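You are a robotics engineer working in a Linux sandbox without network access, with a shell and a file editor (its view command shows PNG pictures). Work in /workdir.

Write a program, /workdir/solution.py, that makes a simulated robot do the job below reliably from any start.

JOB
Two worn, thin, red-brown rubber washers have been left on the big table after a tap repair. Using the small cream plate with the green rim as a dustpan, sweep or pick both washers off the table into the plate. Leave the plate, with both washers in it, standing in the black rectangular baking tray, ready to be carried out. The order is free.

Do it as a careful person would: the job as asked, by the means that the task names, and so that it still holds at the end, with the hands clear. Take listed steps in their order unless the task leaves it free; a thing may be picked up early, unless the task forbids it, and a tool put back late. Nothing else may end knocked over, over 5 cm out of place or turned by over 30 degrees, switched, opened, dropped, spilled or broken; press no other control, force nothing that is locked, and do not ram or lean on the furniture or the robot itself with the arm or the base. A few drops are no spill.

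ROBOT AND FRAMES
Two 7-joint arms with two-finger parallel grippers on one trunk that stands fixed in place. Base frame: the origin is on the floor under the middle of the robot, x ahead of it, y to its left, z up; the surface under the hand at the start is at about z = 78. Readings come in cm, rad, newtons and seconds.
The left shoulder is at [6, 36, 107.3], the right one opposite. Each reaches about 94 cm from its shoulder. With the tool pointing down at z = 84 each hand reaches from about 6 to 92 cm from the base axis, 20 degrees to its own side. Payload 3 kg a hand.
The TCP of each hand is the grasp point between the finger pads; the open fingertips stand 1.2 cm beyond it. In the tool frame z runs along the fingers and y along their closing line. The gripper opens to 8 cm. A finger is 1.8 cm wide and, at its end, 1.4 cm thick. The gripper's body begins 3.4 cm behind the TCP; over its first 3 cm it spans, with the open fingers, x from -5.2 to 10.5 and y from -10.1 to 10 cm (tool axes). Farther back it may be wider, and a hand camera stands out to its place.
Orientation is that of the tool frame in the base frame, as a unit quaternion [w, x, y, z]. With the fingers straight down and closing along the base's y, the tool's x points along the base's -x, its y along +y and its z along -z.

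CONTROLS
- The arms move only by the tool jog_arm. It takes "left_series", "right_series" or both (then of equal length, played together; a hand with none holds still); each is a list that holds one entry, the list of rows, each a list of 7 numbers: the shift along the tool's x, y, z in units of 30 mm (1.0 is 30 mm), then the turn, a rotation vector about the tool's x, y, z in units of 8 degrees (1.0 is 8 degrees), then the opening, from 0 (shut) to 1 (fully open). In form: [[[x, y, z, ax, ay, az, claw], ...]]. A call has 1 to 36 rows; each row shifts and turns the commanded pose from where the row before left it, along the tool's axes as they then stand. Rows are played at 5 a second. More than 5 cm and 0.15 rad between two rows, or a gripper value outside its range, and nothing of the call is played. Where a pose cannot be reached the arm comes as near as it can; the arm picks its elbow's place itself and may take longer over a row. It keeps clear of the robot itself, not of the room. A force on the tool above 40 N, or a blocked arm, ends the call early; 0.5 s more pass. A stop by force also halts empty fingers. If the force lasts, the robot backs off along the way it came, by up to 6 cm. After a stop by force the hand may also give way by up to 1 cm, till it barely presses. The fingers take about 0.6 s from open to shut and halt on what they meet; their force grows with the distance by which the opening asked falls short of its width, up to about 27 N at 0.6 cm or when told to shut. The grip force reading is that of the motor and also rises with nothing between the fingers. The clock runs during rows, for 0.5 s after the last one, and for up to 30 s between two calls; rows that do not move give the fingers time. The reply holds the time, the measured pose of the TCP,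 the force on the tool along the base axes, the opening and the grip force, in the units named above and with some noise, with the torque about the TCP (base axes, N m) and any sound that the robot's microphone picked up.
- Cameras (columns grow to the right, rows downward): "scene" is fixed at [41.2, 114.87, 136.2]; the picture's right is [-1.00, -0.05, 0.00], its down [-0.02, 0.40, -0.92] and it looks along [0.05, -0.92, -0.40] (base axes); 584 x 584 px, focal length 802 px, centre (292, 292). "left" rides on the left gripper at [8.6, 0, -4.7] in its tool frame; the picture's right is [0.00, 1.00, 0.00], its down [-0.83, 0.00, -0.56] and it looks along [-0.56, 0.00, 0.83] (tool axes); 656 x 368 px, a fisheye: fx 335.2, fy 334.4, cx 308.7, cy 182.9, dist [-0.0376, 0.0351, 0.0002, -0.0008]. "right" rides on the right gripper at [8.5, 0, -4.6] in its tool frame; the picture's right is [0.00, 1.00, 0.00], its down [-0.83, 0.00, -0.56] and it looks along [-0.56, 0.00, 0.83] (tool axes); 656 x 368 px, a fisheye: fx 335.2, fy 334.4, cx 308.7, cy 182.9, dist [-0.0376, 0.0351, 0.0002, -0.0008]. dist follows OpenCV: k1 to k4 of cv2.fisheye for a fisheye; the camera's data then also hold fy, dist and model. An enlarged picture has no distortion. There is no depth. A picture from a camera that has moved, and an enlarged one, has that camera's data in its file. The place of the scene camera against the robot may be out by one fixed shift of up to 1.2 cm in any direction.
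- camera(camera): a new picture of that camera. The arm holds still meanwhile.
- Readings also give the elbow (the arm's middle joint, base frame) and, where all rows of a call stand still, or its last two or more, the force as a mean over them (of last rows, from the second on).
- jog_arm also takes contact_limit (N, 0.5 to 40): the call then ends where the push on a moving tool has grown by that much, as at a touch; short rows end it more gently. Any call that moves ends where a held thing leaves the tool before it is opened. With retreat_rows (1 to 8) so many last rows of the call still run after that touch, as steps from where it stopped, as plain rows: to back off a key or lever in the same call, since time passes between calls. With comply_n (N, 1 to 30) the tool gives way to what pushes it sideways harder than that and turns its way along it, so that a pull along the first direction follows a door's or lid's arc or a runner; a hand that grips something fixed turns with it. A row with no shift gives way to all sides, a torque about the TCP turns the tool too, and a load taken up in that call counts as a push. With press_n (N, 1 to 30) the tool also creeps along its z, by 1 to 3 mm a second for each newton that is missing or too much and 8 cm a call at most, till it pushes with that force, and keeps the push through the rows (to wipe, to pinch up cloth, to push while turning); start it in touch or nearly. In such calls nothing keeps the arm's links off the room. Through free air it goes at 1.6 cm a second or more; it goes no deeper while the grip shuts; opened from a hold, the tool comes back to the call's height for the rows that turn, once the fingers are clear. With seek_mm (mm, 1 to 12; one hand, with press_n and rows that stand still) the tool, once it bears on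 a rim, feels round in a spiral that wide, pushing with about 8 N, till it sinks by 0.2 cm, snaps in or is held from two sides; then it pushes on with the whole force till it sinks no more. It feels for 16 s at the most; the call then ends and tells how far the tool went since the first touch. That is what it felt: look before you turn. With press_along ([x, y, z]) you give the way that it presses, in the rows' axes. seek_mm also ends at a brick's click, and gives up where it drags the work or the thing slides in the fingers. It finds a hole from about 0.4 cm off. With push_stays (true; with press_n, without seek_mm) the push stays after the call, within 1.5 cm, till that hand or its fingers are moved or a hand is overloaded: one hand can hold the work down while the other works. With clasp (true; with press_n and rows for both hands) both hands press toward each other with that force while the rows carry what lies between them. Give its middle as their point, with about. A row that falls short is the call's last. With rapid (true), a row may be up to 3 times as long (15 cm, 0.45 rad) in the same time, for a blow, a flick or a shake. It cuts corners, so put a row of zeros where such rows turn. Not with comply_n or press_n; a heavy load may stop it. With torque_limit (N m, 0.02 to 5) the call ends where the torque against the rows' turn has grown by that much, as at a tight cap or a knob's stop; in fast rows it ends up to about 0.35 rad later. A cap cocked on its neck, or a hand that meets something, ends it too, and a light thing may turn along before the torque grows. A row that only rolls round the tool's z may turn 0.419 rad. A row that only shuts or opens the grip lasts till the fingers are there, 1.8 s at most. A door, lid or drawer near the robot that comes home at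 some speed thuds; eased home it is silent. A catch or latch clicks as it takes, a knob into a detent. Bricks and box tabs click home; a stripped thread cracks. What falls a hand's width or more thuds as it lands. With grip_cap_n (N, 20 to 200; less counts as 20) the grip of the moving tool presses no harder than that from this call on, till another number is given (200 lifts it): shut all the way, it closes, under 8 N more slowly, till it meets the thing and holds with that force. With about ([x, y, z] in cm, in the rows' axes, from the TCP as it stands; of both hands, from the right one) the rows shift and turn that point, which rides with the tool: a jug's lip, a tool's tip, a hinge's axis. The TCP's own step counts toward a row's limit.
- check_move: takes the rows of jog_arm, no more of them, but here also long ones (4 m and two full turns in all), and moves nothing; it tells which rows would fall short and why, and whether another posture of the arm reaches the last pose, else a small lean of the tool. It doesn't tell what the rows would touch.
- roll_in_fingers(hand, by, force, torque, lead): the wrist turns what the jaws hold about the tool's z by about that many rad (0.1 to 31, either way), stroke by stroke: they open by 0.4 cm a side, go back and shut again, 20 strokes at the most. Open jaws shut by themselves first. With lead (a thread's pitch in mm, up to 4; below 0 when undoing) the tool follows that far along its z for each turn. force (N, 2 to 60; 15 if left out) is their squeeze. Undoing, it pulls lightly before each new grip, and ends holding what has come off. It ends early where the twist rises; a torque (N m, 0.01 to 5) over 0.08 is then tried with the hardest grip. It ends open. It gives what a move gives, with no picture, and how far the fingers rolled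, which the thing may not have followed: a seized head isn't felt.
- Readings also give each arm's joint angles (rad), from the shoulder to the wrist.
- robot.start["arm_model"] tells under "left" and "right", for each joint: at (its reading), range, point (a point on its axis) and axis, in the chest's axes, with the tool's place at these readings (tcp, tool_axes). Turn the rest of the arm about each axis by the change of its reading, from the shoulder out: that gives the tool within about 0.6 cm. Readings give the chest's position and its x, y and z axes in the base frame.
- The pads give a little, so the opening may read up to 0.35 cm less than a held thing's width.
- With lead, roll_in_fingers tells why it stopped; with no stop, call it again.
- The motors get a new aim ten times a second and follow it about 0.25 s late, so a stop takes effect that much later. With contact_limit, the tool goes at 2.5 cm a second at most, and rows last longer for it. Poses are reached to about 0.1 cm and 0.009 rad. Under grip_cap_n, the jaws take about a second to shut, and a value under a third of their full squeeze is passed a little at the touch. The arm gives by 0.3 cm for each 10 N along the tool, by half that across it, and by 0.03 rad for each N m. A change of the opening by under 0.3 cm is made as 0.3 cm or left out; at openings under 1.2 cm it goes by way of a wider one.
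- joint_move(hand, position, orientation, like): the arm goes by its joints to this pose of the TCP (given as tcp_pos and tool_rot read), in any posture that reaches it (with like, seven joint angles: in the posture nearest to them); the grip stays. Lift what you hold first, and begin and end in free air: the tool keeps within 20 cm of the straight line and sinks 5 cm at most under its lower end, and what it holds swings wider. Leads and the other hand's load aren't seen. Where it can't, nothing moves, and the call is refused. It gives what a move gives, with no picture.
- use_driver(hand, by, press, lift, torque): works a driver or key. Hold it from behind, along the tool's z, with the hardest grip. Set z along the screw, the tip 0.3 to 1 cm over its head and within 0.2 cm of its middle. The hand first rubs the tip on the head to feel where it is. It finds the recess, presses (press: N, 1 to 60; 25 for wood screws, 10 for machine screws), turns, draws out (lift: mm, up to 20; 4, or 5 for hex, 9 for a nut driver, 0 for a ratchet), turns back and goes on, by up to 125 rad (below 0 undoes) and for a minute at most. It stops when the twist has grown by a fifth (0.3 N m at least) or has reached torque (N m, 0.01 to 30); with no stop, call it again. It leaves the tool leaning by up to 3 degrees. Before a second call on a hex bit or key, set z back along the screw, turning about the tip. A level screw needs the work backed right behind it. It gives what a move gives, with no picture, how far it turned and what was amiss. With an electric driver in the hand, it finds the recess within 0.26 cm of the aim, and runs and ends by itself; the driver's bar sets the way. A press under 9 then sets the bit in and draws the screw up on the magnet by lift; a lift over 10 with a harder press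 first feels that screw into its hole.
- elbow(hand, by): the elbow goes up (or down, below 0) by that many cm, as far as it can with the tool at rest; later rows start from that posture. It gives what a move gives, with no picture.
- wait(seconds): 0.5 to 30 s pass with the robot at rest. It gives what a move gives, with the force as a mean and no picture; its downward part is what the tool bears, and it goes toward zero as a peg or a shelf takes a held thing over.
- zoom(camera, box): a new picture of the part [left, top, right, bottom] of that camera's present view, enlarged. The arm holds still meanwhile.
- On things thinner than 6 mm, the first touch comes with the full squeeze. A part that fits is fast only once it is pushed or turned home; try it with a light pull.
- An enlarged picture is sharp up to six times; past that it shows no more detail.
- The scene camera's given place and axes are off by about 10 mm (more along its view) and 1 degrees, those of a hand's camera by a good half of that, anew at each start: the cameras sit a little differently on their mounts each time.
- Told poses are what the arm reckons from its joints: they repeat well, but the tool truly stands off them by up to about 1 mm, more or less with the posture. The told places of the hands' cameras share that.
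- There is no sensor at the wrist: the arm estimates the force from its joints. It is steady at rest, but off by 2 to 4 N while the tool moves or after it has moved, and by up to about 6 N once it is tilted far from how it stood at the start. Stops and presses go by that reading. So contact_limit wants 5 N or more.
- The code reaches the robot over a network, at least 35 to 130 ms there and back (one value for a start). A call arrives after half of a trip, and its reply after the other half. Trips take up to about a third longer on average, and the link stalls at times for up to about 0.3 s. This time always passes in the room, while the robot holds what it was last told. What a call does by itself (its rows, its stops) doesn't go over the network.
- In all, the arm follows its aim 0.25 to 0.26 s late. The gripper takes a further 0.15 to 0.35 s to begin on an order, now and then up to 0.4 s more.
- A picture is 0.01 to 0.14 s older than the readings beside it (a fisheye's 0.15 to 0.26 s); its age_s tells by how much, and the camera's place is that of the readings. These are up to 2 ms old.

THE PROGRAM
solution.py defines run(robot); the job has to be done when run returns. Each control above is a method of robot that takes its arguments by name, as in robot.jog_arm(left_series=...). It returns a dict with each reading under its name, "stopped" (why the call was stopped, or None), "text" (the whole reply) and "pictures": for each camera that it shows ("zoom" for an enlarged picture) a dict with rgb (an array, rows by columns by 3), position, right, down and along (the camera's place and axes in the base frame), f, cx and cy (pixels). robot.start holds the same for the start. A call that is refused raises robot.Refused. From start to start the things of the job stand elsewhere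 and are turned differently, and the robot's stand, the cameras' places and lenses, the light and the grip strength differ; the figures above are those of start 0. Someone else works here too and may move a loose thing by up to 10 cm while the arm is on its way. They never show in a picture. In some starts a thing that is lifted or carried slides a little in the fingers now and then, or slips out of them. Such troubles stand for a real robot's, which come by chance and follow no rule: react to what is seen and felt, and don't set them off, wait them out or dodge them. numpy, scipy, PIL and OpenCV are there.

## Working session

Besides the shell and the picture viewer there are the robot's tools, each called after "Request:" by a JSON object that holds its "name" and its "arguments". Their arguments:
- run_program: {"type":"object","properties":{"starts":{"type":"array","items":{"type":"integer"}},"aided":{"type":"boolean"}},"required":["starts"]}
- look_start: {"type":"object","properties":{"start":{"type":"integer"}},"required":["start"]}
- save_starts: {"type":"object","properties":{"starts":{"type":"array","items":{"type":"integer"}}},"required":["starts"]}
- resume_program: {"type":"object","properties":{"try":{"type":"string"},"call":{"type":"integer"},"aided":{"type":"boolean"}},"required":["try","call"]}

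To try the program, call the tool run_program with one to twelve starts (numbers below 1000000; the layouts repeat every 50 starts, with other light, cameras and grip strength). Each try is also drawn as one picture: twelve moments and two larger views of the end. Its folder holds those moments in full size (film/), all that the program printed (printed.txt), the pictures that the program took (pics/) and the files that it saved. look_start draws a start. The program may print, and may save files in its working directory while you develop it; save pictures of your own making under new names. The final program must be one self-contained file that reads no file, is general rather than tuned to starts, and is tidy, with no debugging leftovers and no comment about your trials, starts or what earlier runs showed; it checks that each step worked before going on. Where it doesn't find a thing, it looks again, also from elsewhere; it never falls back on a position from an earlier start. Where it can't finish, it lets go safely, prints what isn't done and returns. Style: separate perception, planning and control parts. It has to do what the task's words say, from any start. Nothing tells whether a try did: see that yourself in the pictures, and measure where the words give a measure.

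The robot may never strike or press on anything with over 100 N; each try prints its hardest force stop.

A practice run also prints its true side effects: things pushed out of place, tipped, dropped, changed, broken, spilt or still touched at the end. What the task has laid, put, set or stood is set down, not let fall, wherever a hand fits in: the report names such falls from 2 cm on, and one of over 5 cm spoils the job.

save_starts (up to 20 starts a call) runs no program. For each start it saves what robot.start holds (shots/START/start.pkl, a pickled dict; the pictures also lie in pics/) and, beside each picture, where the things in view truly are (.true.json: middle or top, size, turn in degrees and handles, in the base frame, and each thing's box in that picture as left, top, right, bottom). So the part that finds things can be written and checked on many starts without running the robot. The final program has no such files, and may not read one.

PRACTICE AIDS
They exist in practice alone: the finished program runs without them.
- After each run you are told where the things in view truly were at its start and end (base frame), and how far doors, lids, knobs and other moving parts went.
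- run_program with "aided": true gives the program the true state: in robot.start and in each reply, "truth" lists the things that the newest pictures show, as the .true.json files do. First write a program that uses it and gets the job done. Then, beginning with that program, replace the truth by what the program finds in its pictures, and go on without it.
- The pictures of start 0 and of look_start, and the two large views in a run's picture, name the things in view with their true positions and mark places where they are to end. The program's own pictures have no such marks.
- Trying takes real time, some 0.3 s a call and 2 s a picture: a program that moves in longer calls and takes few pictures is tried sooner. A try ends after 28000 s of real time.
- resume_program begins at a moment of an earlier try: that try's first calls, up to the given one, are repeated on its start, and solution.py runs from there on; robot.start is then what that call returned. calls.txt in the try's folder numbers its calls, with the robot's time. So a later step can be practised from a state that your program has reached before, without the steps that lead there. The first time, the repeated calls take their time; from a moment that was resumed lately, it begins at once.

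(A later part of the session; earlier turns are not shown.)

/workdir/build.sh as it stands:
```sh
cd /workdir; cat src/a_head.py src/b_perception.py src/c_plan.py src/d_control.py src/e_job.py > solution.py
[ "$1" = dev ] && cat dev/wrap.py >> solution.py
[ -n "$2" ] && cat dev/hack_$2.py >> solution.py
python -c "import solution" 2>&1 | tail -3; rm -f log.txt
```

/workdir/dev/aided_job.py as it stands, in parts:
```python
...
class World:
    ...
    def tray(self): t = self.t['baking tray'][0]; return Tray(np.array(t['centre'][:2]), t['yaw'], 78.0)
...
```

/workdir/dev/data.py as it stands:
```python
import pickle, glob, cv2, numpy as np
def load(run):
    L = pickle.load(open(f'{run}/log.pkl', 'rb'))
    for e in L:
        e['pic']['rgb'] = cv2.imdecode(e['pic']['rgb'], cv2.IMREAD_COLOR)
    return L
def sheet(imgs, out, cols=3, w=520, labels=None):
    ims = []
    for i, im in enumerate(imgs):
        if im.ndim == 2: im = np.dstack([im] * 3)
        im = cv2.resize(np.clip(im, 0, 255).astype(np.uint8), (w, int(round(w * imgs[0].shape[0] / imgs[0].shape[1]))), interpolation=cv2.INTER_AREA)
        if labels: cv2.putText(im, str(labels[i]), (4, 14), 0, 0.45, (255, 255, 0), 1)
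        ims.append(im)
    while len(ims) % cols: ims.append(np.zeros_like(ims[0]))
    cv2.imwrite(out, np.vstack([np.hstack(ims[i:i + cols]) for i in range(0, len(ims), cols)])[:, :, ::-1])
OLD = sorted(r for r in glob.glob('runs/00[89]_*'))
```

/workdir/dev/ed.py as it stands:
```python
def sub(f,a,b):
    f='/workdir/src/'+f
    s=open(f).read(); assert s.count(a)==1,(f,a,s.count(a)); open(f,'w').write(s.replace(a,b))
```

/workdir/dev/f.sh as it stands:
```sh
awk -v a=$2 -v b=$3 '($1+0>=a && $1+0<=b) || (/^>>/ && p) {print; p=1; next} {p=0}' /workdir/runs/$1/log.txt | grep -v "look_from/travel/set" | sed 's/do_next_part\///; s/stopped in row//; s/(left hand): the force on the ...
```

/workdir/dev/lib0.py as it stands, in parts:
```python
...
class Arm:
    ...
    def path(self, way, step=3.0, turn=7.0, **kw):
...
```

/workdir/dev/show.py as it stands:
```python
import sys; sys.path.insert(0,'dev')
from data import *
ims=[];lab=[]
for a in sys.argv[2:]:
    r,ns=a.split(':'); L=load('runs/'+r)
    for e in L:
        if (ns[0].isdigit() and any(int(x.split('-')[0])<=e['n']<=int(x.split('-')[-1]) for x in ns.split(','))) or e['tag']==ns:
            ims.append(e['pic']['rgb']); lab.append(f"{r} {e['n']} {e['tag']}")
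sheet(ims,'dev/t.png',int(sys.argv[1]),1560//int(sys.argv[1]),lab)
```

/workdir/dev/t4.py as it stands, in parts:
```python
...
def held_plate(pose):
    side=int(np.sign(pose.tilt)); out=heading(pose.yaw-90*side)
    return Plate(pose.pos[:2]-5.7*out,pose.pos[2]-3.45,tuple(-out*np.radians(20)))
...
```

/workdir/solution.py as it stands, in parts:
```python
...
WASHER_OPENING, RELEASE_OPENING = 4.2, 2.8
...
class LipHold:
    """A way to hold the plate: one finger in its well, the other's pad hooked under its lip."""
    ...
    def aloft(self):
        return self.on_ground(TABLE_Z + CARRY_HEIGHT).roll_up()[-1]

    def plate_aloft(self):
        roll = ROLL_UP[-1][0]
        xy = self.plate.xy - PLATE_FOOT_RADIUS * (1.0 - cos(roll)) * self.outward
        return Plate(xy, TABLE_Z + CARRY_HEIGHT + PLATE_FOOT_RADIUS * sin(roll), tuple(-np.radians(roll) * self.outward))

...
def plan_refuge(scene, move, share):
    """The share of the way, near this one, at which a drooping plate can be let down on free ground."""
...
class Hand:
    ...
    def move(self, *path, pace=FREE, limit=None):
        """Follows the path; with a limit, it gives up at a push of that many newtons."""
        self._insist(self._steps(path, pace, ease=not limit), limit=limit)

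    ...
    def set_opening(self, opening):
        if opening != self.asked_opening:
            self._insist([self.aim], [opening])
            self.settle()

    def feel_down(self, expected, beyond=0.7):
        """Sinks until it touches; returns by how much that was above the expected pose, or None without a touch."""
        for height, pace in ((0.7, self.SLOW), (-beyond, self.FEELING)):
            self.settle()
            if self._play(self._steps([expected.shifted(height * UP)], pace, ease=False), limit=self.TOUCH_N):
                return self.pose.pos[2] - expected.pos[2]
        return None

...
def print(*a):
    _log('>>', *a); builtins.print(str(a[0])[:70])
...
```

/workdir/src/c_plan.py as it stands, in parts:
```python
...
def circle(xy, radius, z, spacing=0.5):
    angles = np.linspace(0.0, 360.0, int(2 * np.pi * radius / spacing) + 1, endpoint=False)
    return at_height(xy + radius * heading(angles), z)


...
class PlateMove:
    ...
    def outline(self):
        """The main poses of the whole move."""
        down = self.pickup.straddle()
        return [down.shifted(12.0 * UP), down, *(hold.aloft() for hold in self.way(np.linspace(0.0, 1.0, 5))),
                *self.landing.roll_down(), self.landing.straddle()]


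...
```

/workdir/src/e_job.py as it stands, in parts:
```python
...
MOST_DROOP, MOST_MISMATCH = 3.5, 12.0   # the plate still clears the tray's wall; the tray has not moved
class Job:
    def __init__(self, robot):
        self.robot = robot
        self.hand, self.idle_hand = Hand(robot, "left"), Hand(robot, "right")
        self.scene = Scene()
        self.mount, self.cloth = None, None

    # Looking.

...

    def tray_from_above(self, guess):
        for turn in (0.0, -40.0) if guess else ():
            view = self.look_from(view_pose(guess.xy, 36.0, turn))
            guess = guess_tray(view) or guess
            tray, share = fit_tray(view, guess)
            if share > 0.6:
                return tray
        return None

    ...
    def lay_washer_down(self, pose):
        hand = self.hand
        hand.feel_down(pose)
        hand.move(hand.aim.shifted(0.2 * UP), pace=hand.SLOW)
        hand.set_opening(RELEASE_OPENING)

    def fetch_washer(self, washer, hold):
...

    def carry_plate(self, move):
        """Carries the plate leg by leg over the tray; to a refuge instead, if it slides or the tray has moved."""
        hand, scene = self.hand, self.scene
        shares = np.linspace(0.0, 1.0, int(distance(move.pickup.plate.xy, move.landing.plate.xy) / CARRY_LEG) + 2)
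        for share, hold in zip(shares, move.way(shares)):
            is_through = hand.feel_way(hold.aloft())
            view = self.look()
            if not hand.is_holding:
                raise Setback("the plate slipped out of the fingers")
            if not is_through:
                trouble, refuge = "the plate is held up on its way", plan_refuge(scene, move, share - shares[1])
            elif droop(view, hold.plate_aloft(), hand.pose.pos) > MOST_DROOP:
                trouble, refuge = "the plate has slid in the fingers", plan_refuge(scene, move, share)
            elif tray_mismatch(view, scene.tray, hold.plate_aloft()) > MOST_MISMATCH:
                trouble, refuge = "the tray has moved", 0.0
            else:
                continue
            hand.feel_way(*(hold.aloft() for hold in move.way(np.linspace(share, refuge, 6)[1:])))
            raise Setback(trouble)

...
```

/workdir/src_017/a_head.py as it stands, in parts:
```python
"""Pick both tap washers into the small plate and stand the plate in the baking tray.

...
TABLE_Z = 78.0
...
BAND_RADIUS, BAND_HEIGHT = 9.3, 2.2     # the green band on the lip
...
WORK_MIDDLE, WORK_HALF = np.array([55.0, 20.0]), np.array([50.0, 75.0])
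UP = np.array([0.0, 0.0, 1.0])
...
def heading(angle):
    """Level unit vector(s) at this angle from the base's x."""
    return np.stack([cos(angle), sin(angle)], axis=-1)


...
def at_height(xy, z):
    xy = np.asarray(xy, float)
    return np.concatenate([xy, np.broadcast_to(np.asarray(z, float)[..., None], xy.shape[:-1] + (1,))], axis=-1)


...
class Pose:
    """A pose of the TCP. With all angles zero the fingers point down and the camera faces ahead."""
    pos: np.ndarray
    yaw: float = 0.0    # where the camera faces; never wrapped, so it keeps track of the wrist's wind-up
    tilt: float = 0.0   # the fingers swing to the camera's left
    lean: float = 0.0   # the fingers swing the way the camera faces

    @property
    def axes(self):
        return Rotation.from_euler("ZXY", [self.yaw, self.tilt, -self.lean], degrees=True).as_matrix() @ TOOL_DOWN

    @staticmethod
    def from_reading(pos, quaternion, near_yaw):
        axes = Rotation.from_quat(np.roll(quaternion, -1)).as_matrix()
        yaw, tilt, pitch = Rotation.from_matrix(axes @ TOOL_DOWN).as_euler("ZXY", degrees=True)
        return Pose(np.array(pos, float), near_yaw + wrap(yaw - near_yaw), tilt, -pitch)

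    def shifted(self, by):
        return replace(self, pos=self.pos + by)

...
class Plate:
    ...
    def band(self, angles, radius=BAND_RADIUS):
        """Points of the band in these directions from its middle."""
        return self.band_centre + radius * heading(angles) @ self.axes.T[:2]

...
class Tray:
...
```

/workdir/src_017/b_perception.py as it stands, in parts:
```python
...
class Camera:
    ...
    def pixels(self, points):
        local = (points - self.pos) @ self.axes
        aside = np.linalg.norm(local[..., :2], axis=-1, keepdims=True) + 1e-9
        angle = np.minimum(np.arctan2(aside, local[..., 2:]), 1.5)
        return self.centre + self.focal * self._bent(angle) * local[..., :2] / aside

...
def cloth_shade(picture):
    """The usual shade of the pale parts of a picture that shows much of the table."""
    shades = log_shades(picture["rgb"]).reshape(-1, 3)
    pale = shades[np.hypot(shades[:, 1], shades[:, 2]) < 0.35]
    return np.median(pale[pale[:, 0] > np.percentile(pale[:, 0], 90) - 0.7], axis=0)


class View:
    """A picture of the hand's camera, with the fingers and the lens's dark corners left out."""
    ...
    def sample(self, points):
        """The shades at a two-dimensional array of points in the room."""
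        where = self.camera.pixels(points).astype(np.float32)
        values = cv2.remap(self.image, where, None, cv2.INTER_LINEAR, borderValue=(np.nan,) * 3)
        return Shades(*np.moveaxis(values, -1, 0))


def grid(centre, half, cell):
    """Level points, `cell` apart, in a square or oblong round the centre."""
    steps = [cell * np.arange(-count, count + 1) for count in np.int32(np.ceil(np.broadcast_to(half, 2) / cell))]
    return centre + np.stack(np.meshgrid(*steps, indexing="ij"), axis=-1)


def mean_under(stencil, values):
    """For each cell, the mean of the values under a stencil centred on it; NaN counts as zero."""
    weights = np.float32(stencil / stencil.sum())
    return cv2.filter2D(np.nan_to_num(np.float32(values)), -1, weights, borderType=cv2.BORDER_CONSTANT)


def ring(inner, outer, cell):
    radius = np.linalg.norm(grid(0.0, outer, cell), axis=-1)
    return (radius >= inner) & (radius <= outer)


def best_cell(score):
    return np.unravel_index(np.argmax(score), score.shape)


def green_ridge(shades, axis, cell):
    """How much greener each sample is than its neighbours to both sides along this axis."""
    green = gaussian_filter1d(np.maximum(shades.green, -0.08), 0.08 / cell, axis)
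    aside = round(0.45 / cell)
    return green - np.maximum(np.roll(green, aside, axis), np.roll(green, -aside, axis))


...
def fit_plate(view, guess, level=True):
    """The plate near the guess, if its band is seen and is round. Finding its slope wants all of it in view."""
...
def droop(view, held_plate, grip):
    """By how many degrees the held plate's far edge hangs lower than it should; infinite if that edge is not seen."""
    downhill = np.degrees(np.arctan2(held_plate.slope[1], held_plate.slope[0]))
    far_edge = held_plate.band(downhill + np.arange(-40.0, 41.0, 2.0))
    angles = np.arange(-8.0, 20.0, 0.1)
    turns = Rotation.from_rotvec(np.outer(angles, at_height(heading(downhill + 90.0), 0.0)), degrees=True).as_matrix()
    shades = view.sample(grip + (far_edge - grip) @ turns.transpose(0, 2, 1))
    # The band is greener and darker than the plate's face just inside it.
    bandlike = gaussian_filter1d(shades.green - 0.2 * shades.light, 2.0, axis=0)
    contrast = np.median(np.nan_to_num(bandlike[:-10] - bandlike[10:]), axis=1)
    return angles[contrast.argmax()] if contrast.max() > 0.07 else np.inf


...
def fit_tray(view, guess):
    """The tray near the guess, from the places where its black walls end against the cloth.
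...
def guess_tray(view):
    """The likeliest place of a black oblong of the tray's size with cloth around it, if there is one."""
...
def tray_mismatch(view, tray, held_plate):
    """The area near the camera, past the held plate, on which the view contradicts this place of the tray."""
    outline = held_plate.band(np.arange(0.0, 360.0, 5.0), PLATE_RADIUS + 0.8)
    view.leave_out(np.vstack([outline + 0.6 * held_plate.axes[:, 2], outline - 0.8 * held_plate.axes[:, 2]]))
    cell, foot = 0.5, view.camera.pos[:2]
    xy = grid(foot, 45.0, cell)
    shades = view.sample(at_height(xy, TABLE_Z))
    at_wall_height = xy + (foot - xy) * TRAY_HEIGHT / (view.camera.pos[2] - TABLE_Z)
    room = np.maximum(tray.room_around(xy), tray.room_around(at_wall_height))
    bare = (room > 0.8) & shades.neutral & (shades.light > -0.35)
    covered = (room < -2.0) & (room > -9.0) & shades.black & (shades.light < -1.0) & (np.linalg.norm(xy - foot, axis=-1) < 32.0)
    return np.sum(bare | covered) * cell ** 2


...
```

View /workdir/dev/t.png

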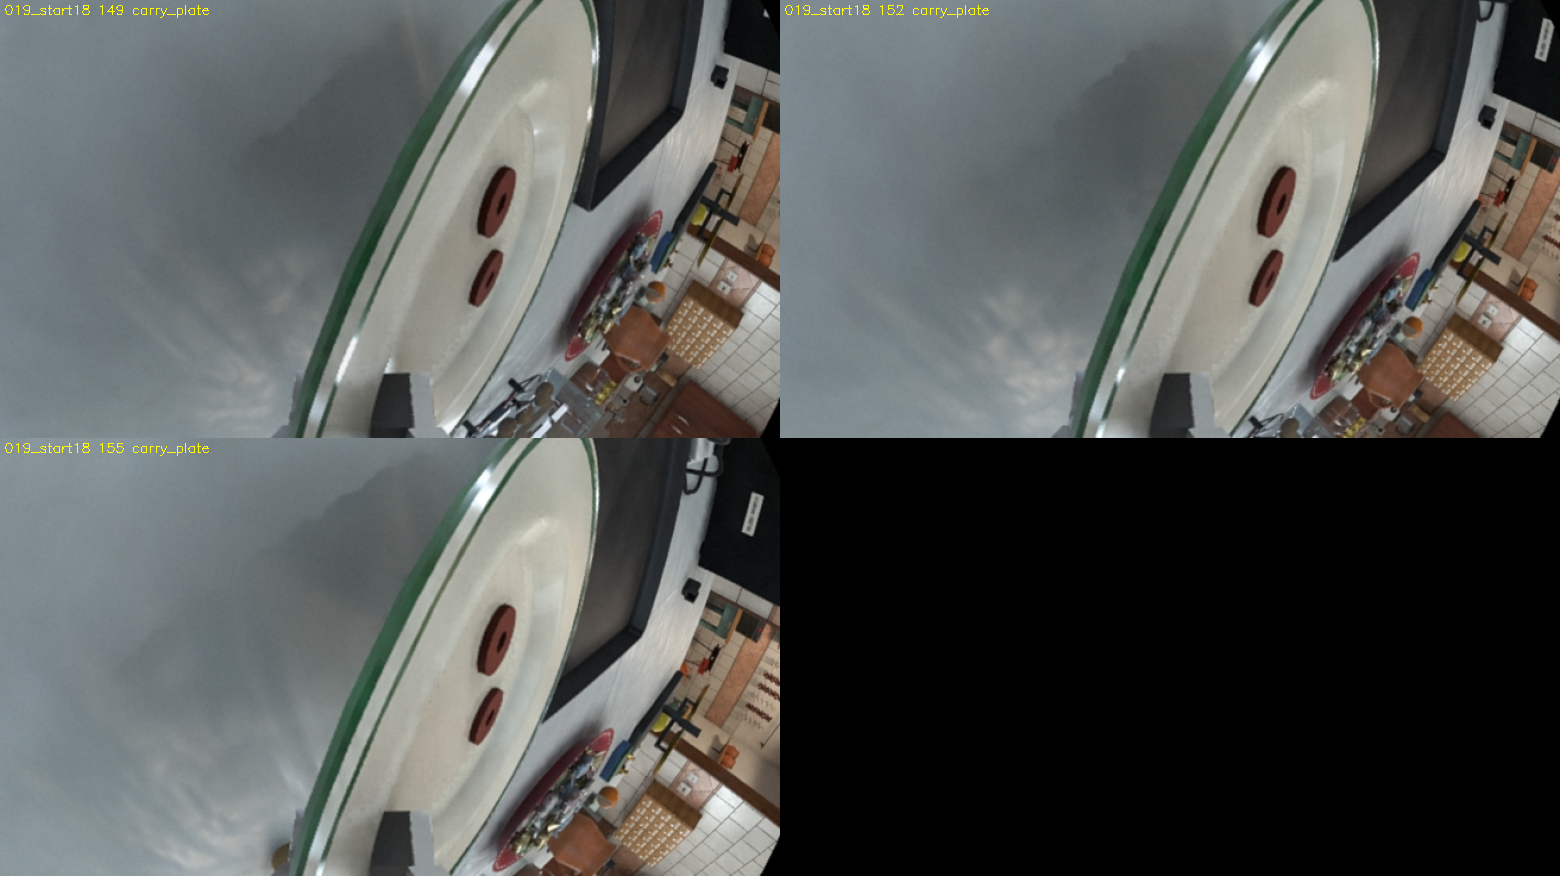

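```bash
cd /workdir; python - <<'E'
import sys; sys.path.insert(0,'dev')
from ed import sub
sub('a_head.py','''    @property
    def is_level(self):
''','''    def swung(self, pivot, angle):
        """The sloping plate after its low side has sunk by this angle about the pivot."""
        downhill = np.array(self.slope) / np.linalg.norm(self.slope)
        turn = Rotation.from_rotvec(angle * np.array([-downhill[1], downhill[0], 0.0]), degrees=True)
        foot = pivot + turn.apply(at_height(self.xy, self.base) - pivot)
        return Plate(foot[:2], foot[2], tuple(self.slope + np.radians(angle) * downhill))

    @property
    def is_level(self):
''')
sub('b_perception.py','''    far_edge = held_plate.band(downhill + np.arange(-40.0, 41.0, 2.0))
    angles = np.arange(-8.0, 20.0, 0.1)
    turns = Rotation.from_rotvec(np.outer(angles, at_height(heading(downhill + 90.0), 0.0)), degrees=True).as_matrix()
    shades = view.sample(grip + (far_edge - grip) @ turns.transpose(0, 2, 1))
''','''    far_edge, angles = downhill + np.arange(-40.0, 41.0, 2.0), np.arange(-8.0, 20.0, 0.1)
    shades = view.sample(np.array([held_plate.swung(grip, angle).band(far_edge) for angle in angles]))
''')
sub('e_job.py','''            if not is_through:
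                trouble, refuge = "the plate is held up on its way", plan_refuge(scene, move, share - shares[1])
            elif droop(view, hold.plate_aloft(), hand.pose.pos) > MOST_DROOP:
                trouble, refuge = "the plate has slid in the fingers", plan_refuge(scene, move, share)
            elif tray_mismatch(view, scene.tray, hold.plate_aloft()) > MOST_MISMATCH:
                trouble, refuge = "the tray has moved", 0.0
''','''            hang = droop(view, hold.plate_aloft(), hand.pose.pos)
            if not is_through:
                trouble, refuge = "the plate is held up on its way", plan_refuge(scene, move, share - shares[1])
            elif hang > MOST_DROOP:
                trouble, refuge = "the plate has slid in the fingers", plan_refuge(scene, move, share)
            elif tray_mismatch(view, scene.tray, hold.plate_aloft().swung(hand.pose.pos, hang)) > MOST_MISMATCH:
                trouble, refuge = "the tray has moved", 0.0
''')
sub('e_job.py','''        hand.feel_down(pose)
        hand.move(hand.aim.shifted(0.2 * UP), pace=hand.SLOW)
        hand.set_opening(RELEASE_OPENING)
''','''        if hand.feel_down(pose, beyond=-0.25) is not None:
            hand.move(hand.aim.shifted(0.2 * UP), pace=hand.SLOW)
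        hand.set_opening(RELEASE_OPENING)
''')
E
sh build.sh; cat > dev/t5.py <<'E'
import sys; sys.path.insert(0,'dev'); sys.path.insert(0,'.')
from data import *
from solution import *
def view(L,e):
    return View(e['pic'],Pose(*e['pose']),e['opening'],e['mount'] if e['mount'] is not None else np.zeros(6),cloth_shade(L[0]['pic']))
def contrast(view, held_plate, grip):
    downhill = np.degrees(np.arctan2(held_plate.slope[1], held_plate.slope[0]))
    far_edge, angles = downhill + np.arange(-40.0, 41.0, 2.0), np.arange(-8.0, 20.0, 0.1)
    shades = view.sample(np.array([held_plate.swung(grip, angle).band(far_edge) for angle in angles]))
    bandlike = gaussian_filter1d(shades.green - 0.2 * shades.light, 2.0, axis=0)
    return np.median(np.nan_to_num(bandlike[:-10] - bandlike[10:]), axis=1).max()
for run in sys.argv[1:]:
  for r in sorted(glob.glob(f'runs/{run}*'),key=lambda r:int(r.split('start')[1])):
    L=load(r); rows=[]
    for e in L:
        if e['tag']=='tray_from_above':
            v=view(L,e); tray=fit_tray(v,guess_tray(v))[0]
        if e['tag']=='carry_plate':
            v=view(L,e); p=Pose(*e['pose']); side=int(np.sign(p.tilt))
            h=LipHold(Plate(np.zeros(2),78.),p.yaw,side); h=replace(h,plate=Plate((p.pos-h.aloft().pos)[:2],78.))
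            d=droop(v,h.plate_aloft(),p.pos); c=contrast(v,h.plate_aloft(),p.pos); t=e['truth']['small plate'][0]['tilt']-20
            if d<3.5: rows.append((d-t,c,tray_mismatch(v,tray,h.plate_aloft().swung(p.pos,d)),d))
            else: print('   slid',e['n'],round(d,1),t)
    rows=np.array(rows); print(r[5:],len(rows),'err %.1f..%.1f'%(rows[:,0].min(),rows[:,0].max()),'droop %.1f..%.1f'%(rows[:,3].min(),rows[:,3].max()),'contrast min %.2f'%rows[:,1].min(),'mismatch max %.0f'%rows[:,2].max())
E
python dev/t5.py 017 018 019
```

```text
   slid 117 6.8 6
017_start0 15 err -0.4..1.0 droop -2.4..-0.0 contrast min 0.14 mismatch max 0
017_start4 15 err -0.4..1.1 droop 0.4..1.3 contrast min 0.13 mismatch max 0
017_start5 14 err -0.1..0.7 droop -0.1..0.7 contrast min 0.19 mismatch max 0
017_start6 13 err -0.8..0.2 droop -0.4..0.3 contrast min 0.19 mismatch max 0
017_start7 15 err -0.6..1.7 droop -0.6..2.7 contrast min 0.13 mismatch max 1
017_start8 15 err -0.4..0.7 droop 0.5..1.1 contrast min 0.22 mismatch max 0
017_start9 13 err -0.1..0.9 droop 0.4..1.0 contrast min 0.15 mismatch max 0
017_start10 15 err 0.1..1.4 droop -1.9..0.8 contrast min 0.14 mismatch max 0
017_start11 14 err 0.3..1.1 droop 0.3..1.1 contrast min 0.18 mismatch max 0
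   slid 159 inf 2
017_start21 15 err -0.7..0.7 droop 0.1..2.7 contrast min 0.14 mismatch max 0
017_start23 15 err -0.9..0.6 droop -1.9..0.7 contrast min 0.13 mismatch max 0
017_start24 13 err -1.0..-0.1 droop -3.0..-2.1 contrast min 0.17 mismatch max 0
018_start1 13 err -0.9..0.5 droop -0.9..0.5 contrast min 0.16 mismatch max 0
   slid 233 13.2 12
   slid 267 12.8 12
018_start2 13 err -0.6..0.4 droop -2.0..0.4 contrast min 0.13 mismatch max 0
018_start3 15 err -0.5..0.4 droop -0.5..0.4 contrast min 0.10 mismatch max 0
018_start12 13 err 0.1..0.6 droop 0.1..0.6 contrast min 0.14 mismatch max 10
018_start13 14 err -0.7..0.3 droop -0.2..0.3 contrast min 0.15 mismatch max 0
018_start14 15 err -0.3..1.1 droop 0.2..1.1 contrast min 0.17 mismatch max 0
019_start2 13 err -0.6..0.6 droop -0.6..0.6 contrast min 0.10 mismatch max 0
019_start12 13 err 0.2..0.7 droop 0.2..0.7 contrast min 0.14 mismatch max 2
019_start15 15 err -0.4..1.0 droop -0.4..1.0 contrast min 0.17 mismatch max 0
019_start16 16 err -1.1..0.4 droop -3.1..0.5 contrast min 0.17 mismatch max 0
019_start17 14 err -1.3..-0.2 droop -3.3..-0.2 contrast min 0.16 mismatch max 4
019_start18 26 err -2.1..0.2 droop -3.2..0.6 contrast min 0.15 mismatch max 0
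019_start19 16 err -0.5..0.5 droop 0.5..1.0 contrast min 0.19 mismatch max 1
019_start20 13 err -0.3..0.8 droop 0.7..1.3 contrast min 0.15 mismatch max 0
```

```bash
cd /workdir; cat > dev/t6.py <<'E'
exec(open('dev/t5.py').read().split('for run in')[0])
ims=[];lab=[]
for r,thr in (('runs/018_start12',3),('runs/019_start17',3),('runs/017_start21',99)):
    L=load(r)
    for e in L:
        if e['tag']=='tray_from_above':
            v=view(L,e); tray=fit_tray(v,guess_tray(v))[0]
        if e['tag']=='carry_plate':
            v=view(L,e); p=Pose(*e['pose']); side=int(np.sign(p.tilt))
            h=LipHold(Plate(np.zeros(2),78.),p.yaw,side); h=replace(h,plate=Plate((p.pos-h.aloft().pos)[:2],78.))
            d=droop(v,h.plate_aloft(),p.pos); im=e['pic']['rgb'].copy()
            pl=h.plate_aloft().swung(p.pos,d if np.isfinite(d) else 0)
            m=tray_mismatch(v,tray,pl)
            if m>thr or not np.isfinite(d):
                im[~np.isfinite(v.image[...,0])]//=2
                for q in v.camera.pixels(pl.band(np.arange(0,360,5.))): cv2.circle(im,tuple(np.int32(q)),1,(255,0,0),-1)
                for z in (78,80.5):
                  for q in v.camera.pixels(at_height(tray.outline()[0],z)): cv2.circle(im,tuple(np.int32(q)),1,(255,255,0),-1)
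                ims.append(im); lab.append(f"{r} {e['n']} m{m:.0f} d{d:.1f}")
sheet(ims[-6:],'dev/t.png',2,700,lab[-6:])
E
python dev/t6.py
```

```text
(no output)
```

View /workdir/dev/t.png

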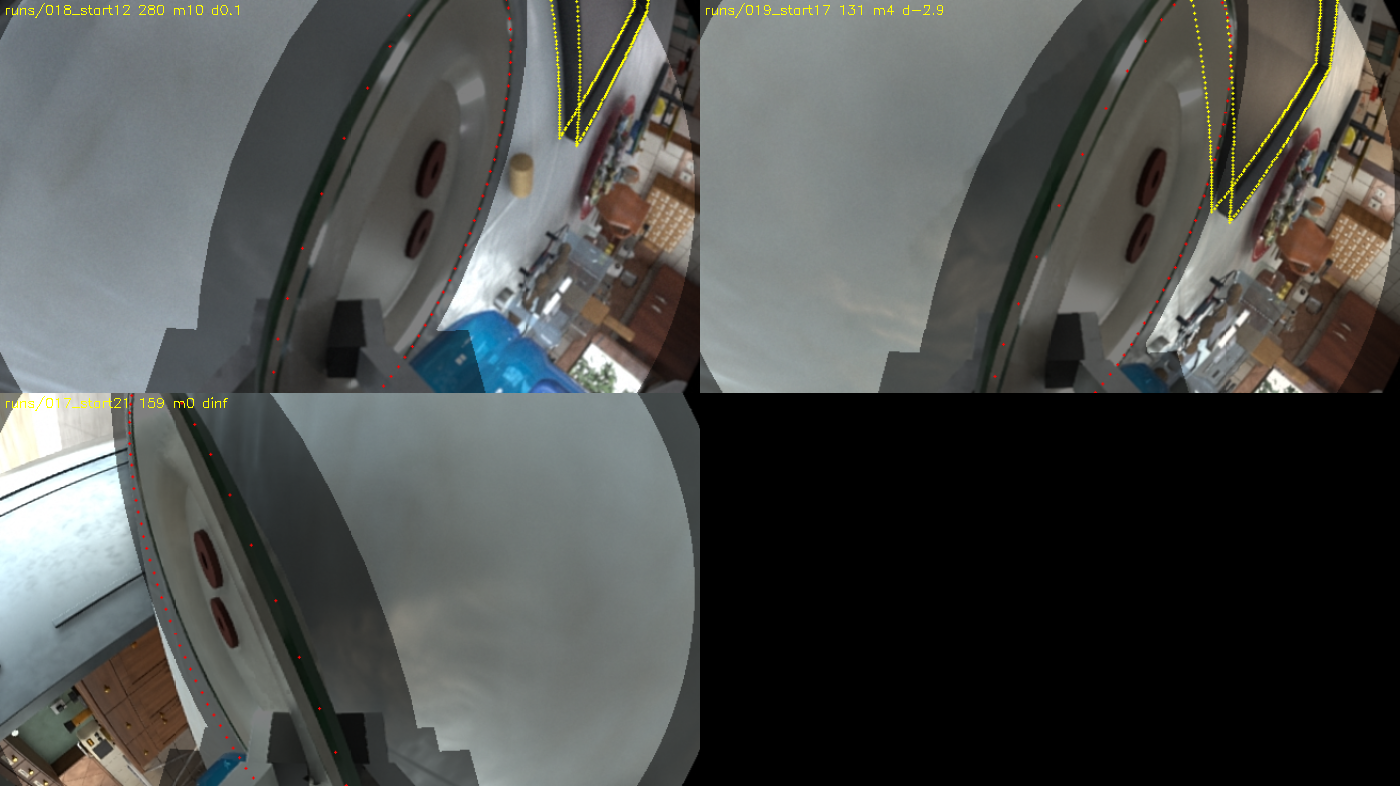

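```bash
cd /workdir; python - <<'E'
import sys; sys.path.insert(0,'dev')
from ed import sub
sub('b_perception.py','''    xy = grid(foot, 45.0, cell)
''','''    xy = grid(foot, reach, cell)
''')
sub('b_perception.py','''    cell, foot = 0.5, view.camera.pos[:2]
''','''    cell, reach, foot = 0.5, 32.0, view.camera.pos[:2]
''')
sub('b_perception.py''',''' & (shades.light < -1.0) & (np.linalg.norm(xy - foot, axis=-1) < 32.0)
    return np.sum(bare | covered) * cell ** 2''',''' & (shades.light < -1.0)
    return np.sum((bare | covered) & (np.linalg.norm(xy - foot, axis=-1) < reach)) * cell ** 2''')
sub('e_job.py','''        self.mount, self.cloth = None, None
''','''        self.mount, self.cloth = None, None
        self.most_mismatch = MOST_MISMATCH
''')
sub('e_job.py','''hang)) > MOST_MISMATCH:
                trouble, refuge = "the tray has moved", 0.0
''','''hang)) > self.most_mismatch:
                trouble, refuge = "the tray seems to have moved", 0.0
                self.most_mismatch *= 2.0   # A sheen on the tray looks much the same and must not stop the job for good.
''')
E
sh build.sh; python dev/t5.py 018_start12 019_start17 019_start18
cat > dev/hack_tray.py <<'E'

# ---- hack: the tray is believed to be somewhere else for the first carry (as if it had been moved)
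_n = dict(n=0)
_mv = Job.move_plate
def _mv2(self):
    if _n['n'] == 0:
        rng = np.random.default_rng(int(self.robot.start['left_tcp_pos'][0] * 100))
        d, a = rng.uniform(4, 10), rng.uniform(0, 360)
        self.scene.tray = Tray(self.scene.tray.xy + d * heading(a), self.scene.tray.yaw)
        print(f"hack tray d={d:.1f} a={a:.0f}")
        if BLIND: self.most_mismatch = 1e9
    _n['n'] += 1
    try: _mv(self)
    finally:
        if BLIND: self.most_mismatch = MOST_MISMATCH
Job.move_plate = _mv2
BLIND = False
E
sed 's/BLIND = False/BLIND = True/' dev/hack_tray.py > dev/hack_blind.py; sh build.sh dev blind
```

```text
018_start12 13 err 0.1..0.6 droop 0.1..0.6 contrast min 0.14 mismatch max 0
019_start17 14 err -1.3..-0.2 droop -3.3..-0.2 contrast min 0.16 mismatch max 0
019_start18 26 err -2.1..0.2 droop -3.2..0.6 contrast min 0.15 mismatch max 0
```

Request:
{"name": "run_program", "arguments": {"starts": [22,25,26,27,28,29], "aided": true}}

```text
start 22: the program ran to its end; ended at 319 s after 200 calls; force stops 0; side effects: none; picture: runs/020_start22/film.png
truly, at the start (base frame, cm): tap washer middle [60.7, 14.3, 78.1], turned 70.0 degrees; small plate middle [44.8, -17.3, 79.2], turned 165.0 degrees; tap washer middle [60.3, -6.7, 78.1], turned -103.0 degrees; baking tray middle [82.1, 9.0, 79.2], turned 37.0 degrees; empty carboy middle [72.4, -40.0, 103.0], turned 103.0 degrees; cork middle [65.7, -9.1, 79.2], turned 45.0 degrees; glass stopper middle [86.0, -32.5, 84.7], turned 45.0 degrees; disc player plug middle [85.2, 42.1, 81.2], turned 45.0 degrees; toy drone middle [94.3, -27.1, 79.5], turned 49.0 degrees
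truly, at the end (base frame, cm): tap washer middle [77.5, 9.2, 79.0], turned 46.0 degrees; small plate middle [77.0, 6.9, 79.6], turned 171.0 degrees; tap washer middle [79.0, 6.2, 79.0], turned -91.0 degrees; baking tray middle [82.0, 8.9, 79.2], turned 37.0 degrees; cork middle [65.7, -9.1, 79.2], turned 45.0 degrees; wrapped sweet middle [102.3, -4.7, 80.8], turned -97.0 degrees; disc player plug middle [85.2, 42.1, 81.2], turned 45.0 degrees; wrapped sweet middle [103.9, -1.2, 79.2], turned -122.0 degrees; wrapped sweet middle [106.3, 1.8, 80.8], turned -147.0 degrees; wrapped sweet middle [106.4, -3.1, 82.4], turned -143.0 degrees; wrapped sweet middle [103.1, -8.5, 79.2], turned -73.0 degrees; wrapped sweet middle [107.0, -2.7, 80.8], turned -125.0 degrees; wrapped sweet middle [107.4, -2.1, 79.2], turned -134.0 degrees; wrapped sweet middle [104.8, -11.9, 80.8], turned -43.0 degrees; wrapped sweet middle [110.1, 2.7, 79.2], turned -172.0 degrees
hack tray d=6.4 a=177
Done: the plate stands in the tray with both washers in it.

start 25: the program ran to its end; ended at 291 s after 178 calls; force stops 0; side effects: none; picture: runs/020_start25/film.png
truly, at the start (base frame, cm): tap washer middle [60.7, 12.0, 78.1], turned 88.0 degrees; small plate middle [40.2, -4.9, 79.2], turned -105.0 degrees; tap washer middle [63.7, -1.6, 78.1], turned -130.0 degrees; baking tray middle [76.8, 20.4, 79.2], turned -48.0 degrees; empty carboy middle [76.0, -36.4, 103.0], turned 103.0 degrees; cork middle [69.2, -5.6, 79.2], turned 45.0 degrees
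truly, at the end (base frame, cm): tap washer middle [73.4, 15.9, 79.0], turned -151.0 degrees; small plate middle [76.1, 19.1, 79.6], turned -73.0 degrees; tap washer middle [77.0, 17.2, 79.0], turned -117.0 degrees; baking tray middle [76.4, 19.8, 79.2], turned -48.0 degrees; cork middle [69.2, -5.6, 79.2], turned 45.0 degrees; disc player plug middle [88.7, 45.6, 81.2], turned 45.0 degrees; disc player cord middle [97.5, 54.4, 89.5]
hack tray d=7.0 a=220
Done: the plate stands in the tray with both washers in it.

start 26: the program ran to its end; ended at 319 s after 201 calls; force stops 0; side effects: none; picture: runs/020_start26/film.png
truly, at the start (base frame, cm): tap washer middle [59.3, 3.9, 78.1], turned 164.0 degrees; small plate middle [39.5, -23.6, 79.2], turned -127.0 degrees; tap washer middle [43.2, 9.3, 78.1], turned 91.0 degrees; baking tray middle [84.7, 14.7, 79.2], turned -47.0 degrees; empty carboy middle [72.4, -40.0, 103.0], turned 103.0 degrees; cork middle [65.7, -9.1, 79.2], turned 45.0 degrees; glass stopper middle [86.0, -32.5, 84.7], turned 45.0 degrees; disc player plug middle [85.2, 42.1, 81.2], turned 45.0 degrees; toy drone middle [94.3, -27.1, 79.5], turned 49.0 degrees
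truly, at the end (base frame, cm): tap washer middle [85.4, 20.3, 79.0], turned 128.0 degrees; small plate middle [83.1, 17.8, 79.6], turned -88.0 degrees; tap washer middle [85.4, 17.0, 79.0], turned 108.0 degrees; baking tray middle [84.7, 14.7, 79.2], turned -47.0 degrees; disc player plug middle [85.2, 42.1, 81.2], turned 45.0 degrees; cork middle [65.7, -9.1, 79.2], turned 45.0 degrees; disc player cord middle [94.0, 50.9, 89.5]; wrapped sweet middle [106.3, 1.8, 80.8], turned -147.0 degrees; wrapped sweet middle [102.3, -4.7, 80.8], turned -97.0 degrees; wrapped sweet middle [103.9, -1.2, 79.2], turned -122.0 degrees; wrapped sweet middle [106.4, -3.1, 82.4], turned -143.0 degrees; wrapped sweet middle [107.0, -2.7, 80.8], turned -125.0 degrees; wrapped sweet middle [107.4, -2.1, 79.2], turned -134.0 degrees; wrapped sweet middle [110.1, 2.7, 79.2], turned -172.0 degrees; wrapped sweet middle [103.1, -8.5, 79.2], turned -73.0 degrees
hack tray d=6.0 a=23
Done: the plate stands in the tray with both washers in it.

start 27: the program ran to its end; ended at 340 s after 213 calls; force stops 0; side effects: none; picture: runs/020_start27/film.png
truly, at the start (base frame, cm): tap washer middle [57.2, 0.1, 78.1], turned 48.0 degrees; small plate middle [46.7, -22.8, 79.2], turned -78.0 degrees; tap washer middle [43.6, 2.4, 78.1], turned 95.0 degrees; baking tray middle [70.9, 15.8, 79.2], turned 46.0 degrees; empty carboy middle [72.4, -47.0, 103.0], turned 103.0 degrees; cork middle [65.7, -16.2, 79.2], turned 45.0 degrees; disc player plug middle [85.2, 35.0, 81.2], turned 45.0 degrees; glass stopper middle [86.0, -39.6, 84.7], turned 45.0 degrees; disc player cord middle [94.0, 43.8, 89.5]; speaker lead middle [97.8, 48.2, 117.0]
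truly, at the end (base frame, cm): tap washer middle [76.5, 15.8, 79.0], turned 109.0 degrees; small plate middle [74.5, 16.5, 79.6], turned -70.0 degrees; tap washer middle [74.6, 18.8, 79.0], turned 89.0 degrees; baking tray middle [71.4, 15.5, 79.2], turned 46.0 degrees; disc player plug middle [85.2, 35.0, 81.2], turned 45.0 degrees; disc player cord middle [94.0, 43.8, 89.5]; cork middle [65.7, -16.2, 79.2], turned 45.0 degrees; speaker lead middle [97.8, 48.2, 117.0]
Setback: the plate is not to be seen.
Setback: the plate is not to be seen.
hack tray d=10.0 a=346
Done: the plate stands in the tray with both washers in it.

start 28: the program ran to its end; ended at 252 s after 154 calls; force stops 0; side effects: none; picture: runs/020_start28/film.png
truly, at the start (base frame, cm): tap washer middle [65.1, 6.2, 78.1], turned 162.0 degrees; small plate middle [45.7, -4.8, 79.2], turned 98.0 degrees; tap washer middle [64.8, -1.9, 78.1], turned -40.0 degrees; baking tray middle [74.7, 27.5, 79.2], turned -134.0 degrees; cork middle [69.2, -5.6, 79.2], turned 45.0 degrees; empty carboy middle [76.0, -36.4, 103.0], turned 103.0 degrees; glass stopper middle [89.5, -29.0, 84.7], turned 45.0 degrees; toy drone middle [97.8, -23.5, 79.5], turned 49.0 degrees
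truly, at the end (base frame, cm): tap washer middle [69.9, 24.3, 79.0], turned -142.0 degrees; small plate middle [70.2, 21.6, 79.6], turned 134.0 degrees; tap washer middle [72.6, 22.1, 79.0], turned -2.0 degrees; baking tray middle [73.5, 26.3, 79.2], turned -134.0 degrees; cork middle [69.2, -5.6, 79.2], turned 45.0 degrees; disc player plug middle [88.7, 45.6, 81.2], turned 45.0 degrees
hack tray d=6.8 a=237
Done: the plate stands in the tray with both washers in it.

start 29: the program ran to its end; ended at 353 s after 229 calls; force stops 0; side effects: none; picture: runs/020_start29/film.png
truly, at the start (base frame, cm): tap washer middle [67.6, -3.0, 78.1], turned -151.0 degrees; small plate middle [40.9, -4.2, 79.2], turned 11.0 degrees; tap washer middle [56.1, -10.0, 78.1], turned 127.0 degrees; baking tray middle [77.9, 20.9, 79.2], turned -34.0 degrees; cork middle [65.7, -9.1, 79.2], turned 45.0 degrees; empty carboy middle [72.4, -40.0, 103.0], turned 103.0 degrees; disc player plug middle [85.2, 42.1, 81.2], turned 45.0 degrees; disc player cord middle [94.0, 50.9, 89.5]
truly, at the end (base frame, cm): tap washer middle [83.7, 22.3, 79.0], turned -147.0 degrees; small plate middle [81.9, 19.4, 79.6], turned 18.0 degrees; tap washer middle [84.9, 19.3, 79.0], turned 98.0 degrees; baking tray middle [77.9, 20.9, 79.2], turned -34.0 degrees; disc player plug middle [85.2, 42.1, 81.2], turned 45.0 degrees; cork middle [65.7, -9.1, 79.2], turned 45.0 degrees; disc player cord middle [94.0, 50.9, 89.5]; wrapped sweet middle [106.3, 1.8, 80.8], turned -147.0 degrees; wrapped sweet middle [102.3, -4.7, 80.8], turned -97.0 degrees; wrapped sweet middle [103.9, -1.2, 79.2], turned -122.0 degrees; wrapped sweet middle [106.4, -3.1, 82.4], turned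 -143.0 degrees
Setback: the plate is not where it was.
hack tray d=7.6 a=4
Done: the plate stands in the tray with both washers in it.
```

```bash
cd /workdir; python dev/brief.py 020
```

```text
020_start22 hack tray d=6.4 a=177; Done: the plate stands in the tray with both was
020_start25 hack tray d=7.0 a=220; Done: the plate stands in the tray with both was
020_start26 hack tray d=6.0 a=23; Done: the plate stands in the tray with both was
020_start27 SB:the plate is not to be seen.; SB:the plate is not to be seen.; hack tray d=10.0 a=346; !178:put_plate_down:the force on the tool changed by; Done: the plate stands in the tray with both was
020_start28 34:plate moved 8.5 in reach_for_washer; hack tray d=6.8 a=237; 143:tray moved 1.6 in move_plate; Done: the plate stands in the tray with both was
020_start29 32:plate moved 9.1 in reach_for_washer; SB:the plate is not where it was.; hack tray d=7.6 a=4; Done: the plate stands in the tray with both was
```

```bash
cd /workdir; sh dev/f.sh 020_start27 1 48 120 | grep "LOOK\|>>"; python dev/show.py 3 020_start27:1-40
```

```text
6 LOOK t10 p[50.0, 8.0, 120.0] w7.99 F[0, -1, 2] q[1.6, 0.2, 1.8, 0.5]  
9 LOOK t15 p[37.8, -19.3, 102.0] w7.99 F[-1, 0, 1] q[1.8, -0.2, 1.1, 0.9]  
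12 LOOK t20 p[43.6, -16.8, 99.0] w7.99 F[-1, 0, 1] q[1.8, -0.3, 1.0, -0.2]  
>> Setback: the plate is not to be seen.
16 LOOK t26 p[50.0, 8.0, 120.0] w7.99 F[0, 0, 1] q[1.6, 0.1, 1.8, 0.5]  
19 LOOK t31 p[37.8, -19.3, 102.0] w7.99 F[0, 1, 1] q[1.8, -0.2, 1.1, 0.9]  
22 LOOK t35 p[43.6, -16.9, 98.9] w7.99 F[0, -1, 0] q[1.8, -0.3, 1.0, -0.2]  
>> Setback: the plate is not to be seen.
26 LOOK t41 p[50.0, 8.0, 119.9] w7.99 F[1, -1, 2] q[1.6, 0.1, 1.8, 0.5]  
29 LOOK t46 p[37.8, -19.3, 102.0] w7.99 F[0, 0, 2] q[1.8, -0.2, 1.1, 0.9]  
32 LOOK t51 p[43.6, -16.9, 99.0] w7.99 F[0, -1, 1] q[1.8, -0.3, 1.0, -0.2]  
35 LOOK t55 p[47.0, -15.6, 97.9] w7.99 F[0, -1, 1] q[1.7, -0.5, 1.1, -1.2]  
38 LOOK t63 p[50.0, 7.9, 120.0] w7.99 F[0, -2, 1] q[1.6, 0.1, 1.8, 0.5]  
41 LOOK t68 p[42.0, 40.0, 120.0] w7.99 F[0, 0, 1] q[2.1, 0.0, 1.8, -0.1]  
44 LOOK t72 p[56.8, 20.1, 114.0] w7.99 F[0, 0, 0] q[2.0, 0.0, 1.2, -0.0]  
47 LOOK t79 p[42.6, -17.0, 102.0] w7.99 F[1, 0, 1] q[1.7, -0.3, 1.1, 0.2]  
```

View /workdir/dev/t.png

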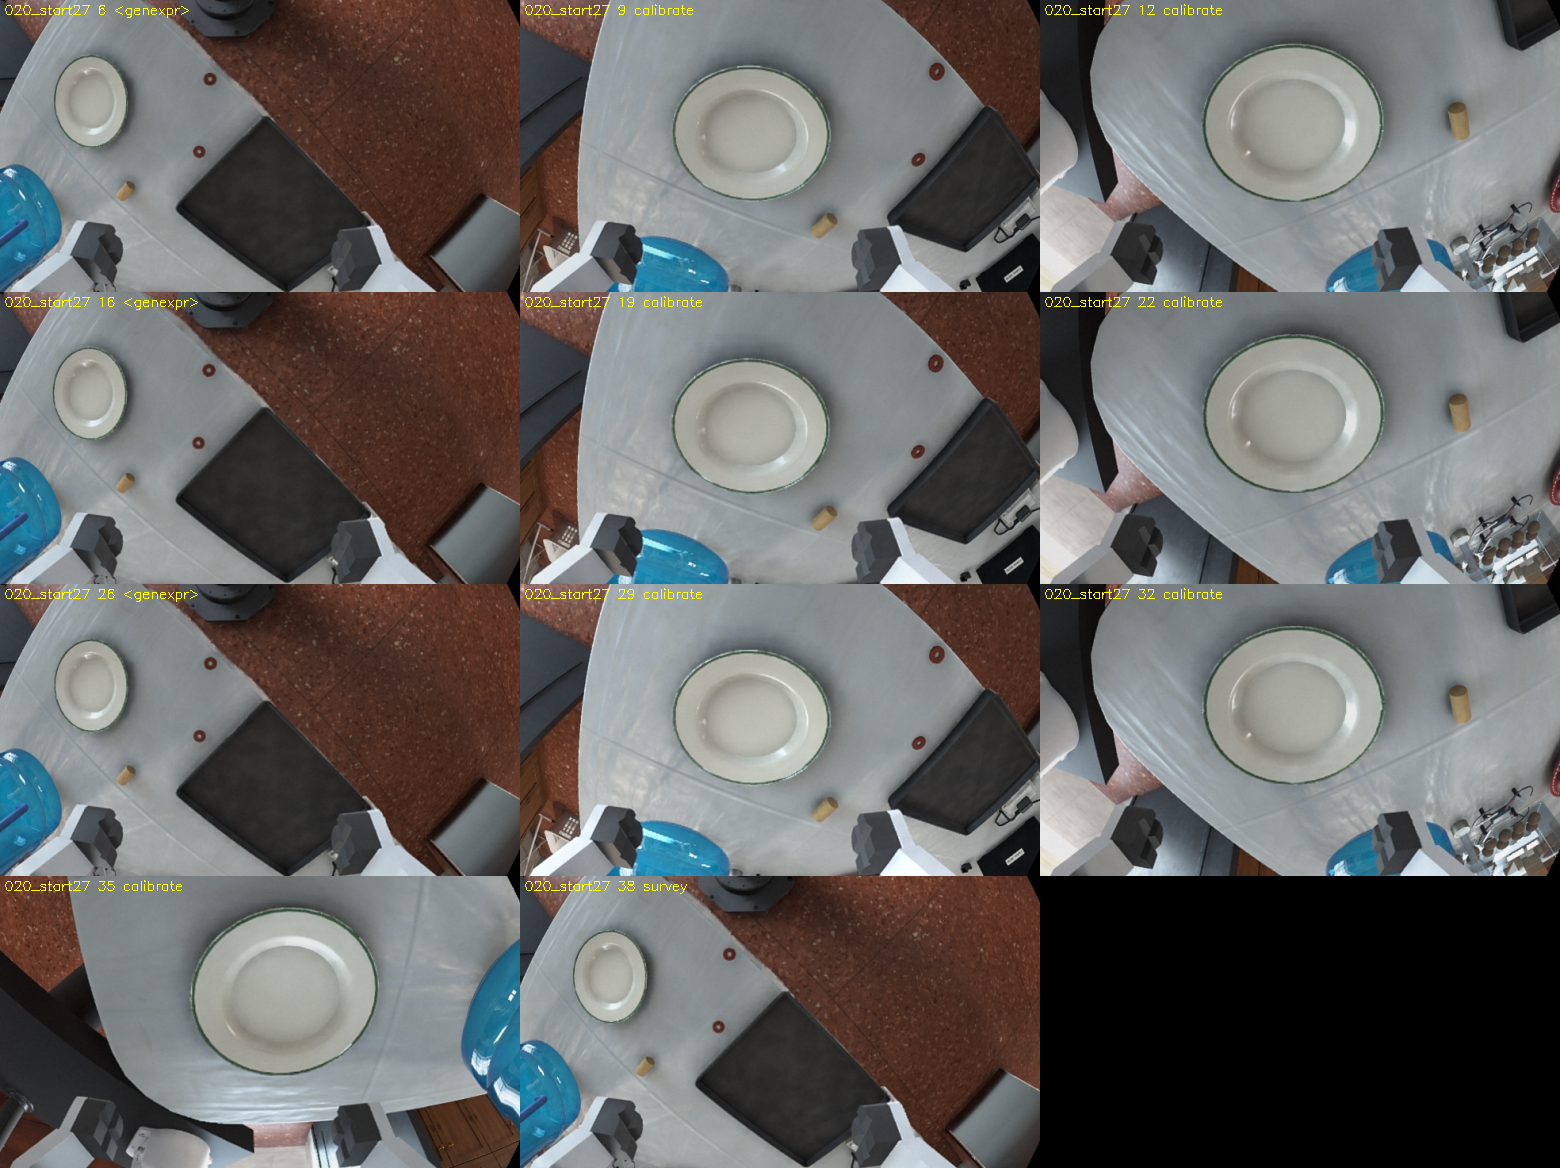

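```bash
cd /workdir; sh build.sh; cat > dev/t7.py <<'E'
exec(open('dev/t5.py').read().split('for run in')[0])
L=load('runs/020_start27')
for e in L:
    if e['n'] in (9,12,22,32,35):
        v=view(L,e); cell=0.2
        xy = grid(WORK_MIDDLE, WORK_HALF, cell)
        shades = v.sample(at_height(xy, TABLE_Z + BAND_HEIGHT))
        ridge = np.clip(np.fmax(green_ridge(shades, 0, cell), green_ridge(shades, 1, cell)), 0.0, 0.06)
        a=mean_under(ring(BAND_RADIUS - 0.5, BAND_RADIUS + 0.5, cell), ridge); b=mean_under(ring(0.0, 8.5, cell), shades.cloth)
        score = a*b; k=best_cell(score); t=np.array(e['truth']['small plate'][0]['centre'][:2])
        near=np.linalg.norm(xy-t,axis=-1)<2; k2=best_cell(score*near)
        print(e['n'],xy[k],round(a[k],4),round(b[k],2),'| true',xy[k2],round(a[k2],4),round(b[k2],2), fit_plate(v,Plate(xy[k2],78.)) is not None)
        s=v.sample(at_height(grid(t,5,1.),78.5)); print('   plate shade',np.nanmedian(s.light),np.nanmedian(s.red),np.nanmedian(s.yellow))
E
python dev/t7.py
```

```text
9 [ 46.  -23.6] 0.0178 1.0 | true [ 46.  -23.6] 0.0178 1.0 True
   plate shade 0.13088071 0.030750059 0.07654357
12 [ 45.8 -22.6] 0.019 1.0 | true [ 45.8 -22.6] 0.019 1.0 False
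   plate shade 0.11756374 0.029096477 0.06887809
22 [ 45.8 -22.6] 0.0192 1.0 | true [ 45.8 -22.6] 0.0192 1.0 False
   plate shade 0.10696779 0.027557038 0.069962524
32 [ 45.8 -22.6] 0.0189 1.0 | true [ 45.8 -22.6] 0.0189 1.0 True
   plate shade 0.12831032 0.026715003 0.07058973
35 [ 46.4 -22.2] 0.0192 1.0 | true [ 46.4 -22.2] 0.0192 1.0 True
   plate shade 0.13226248 0.024000049 0.06740932
```

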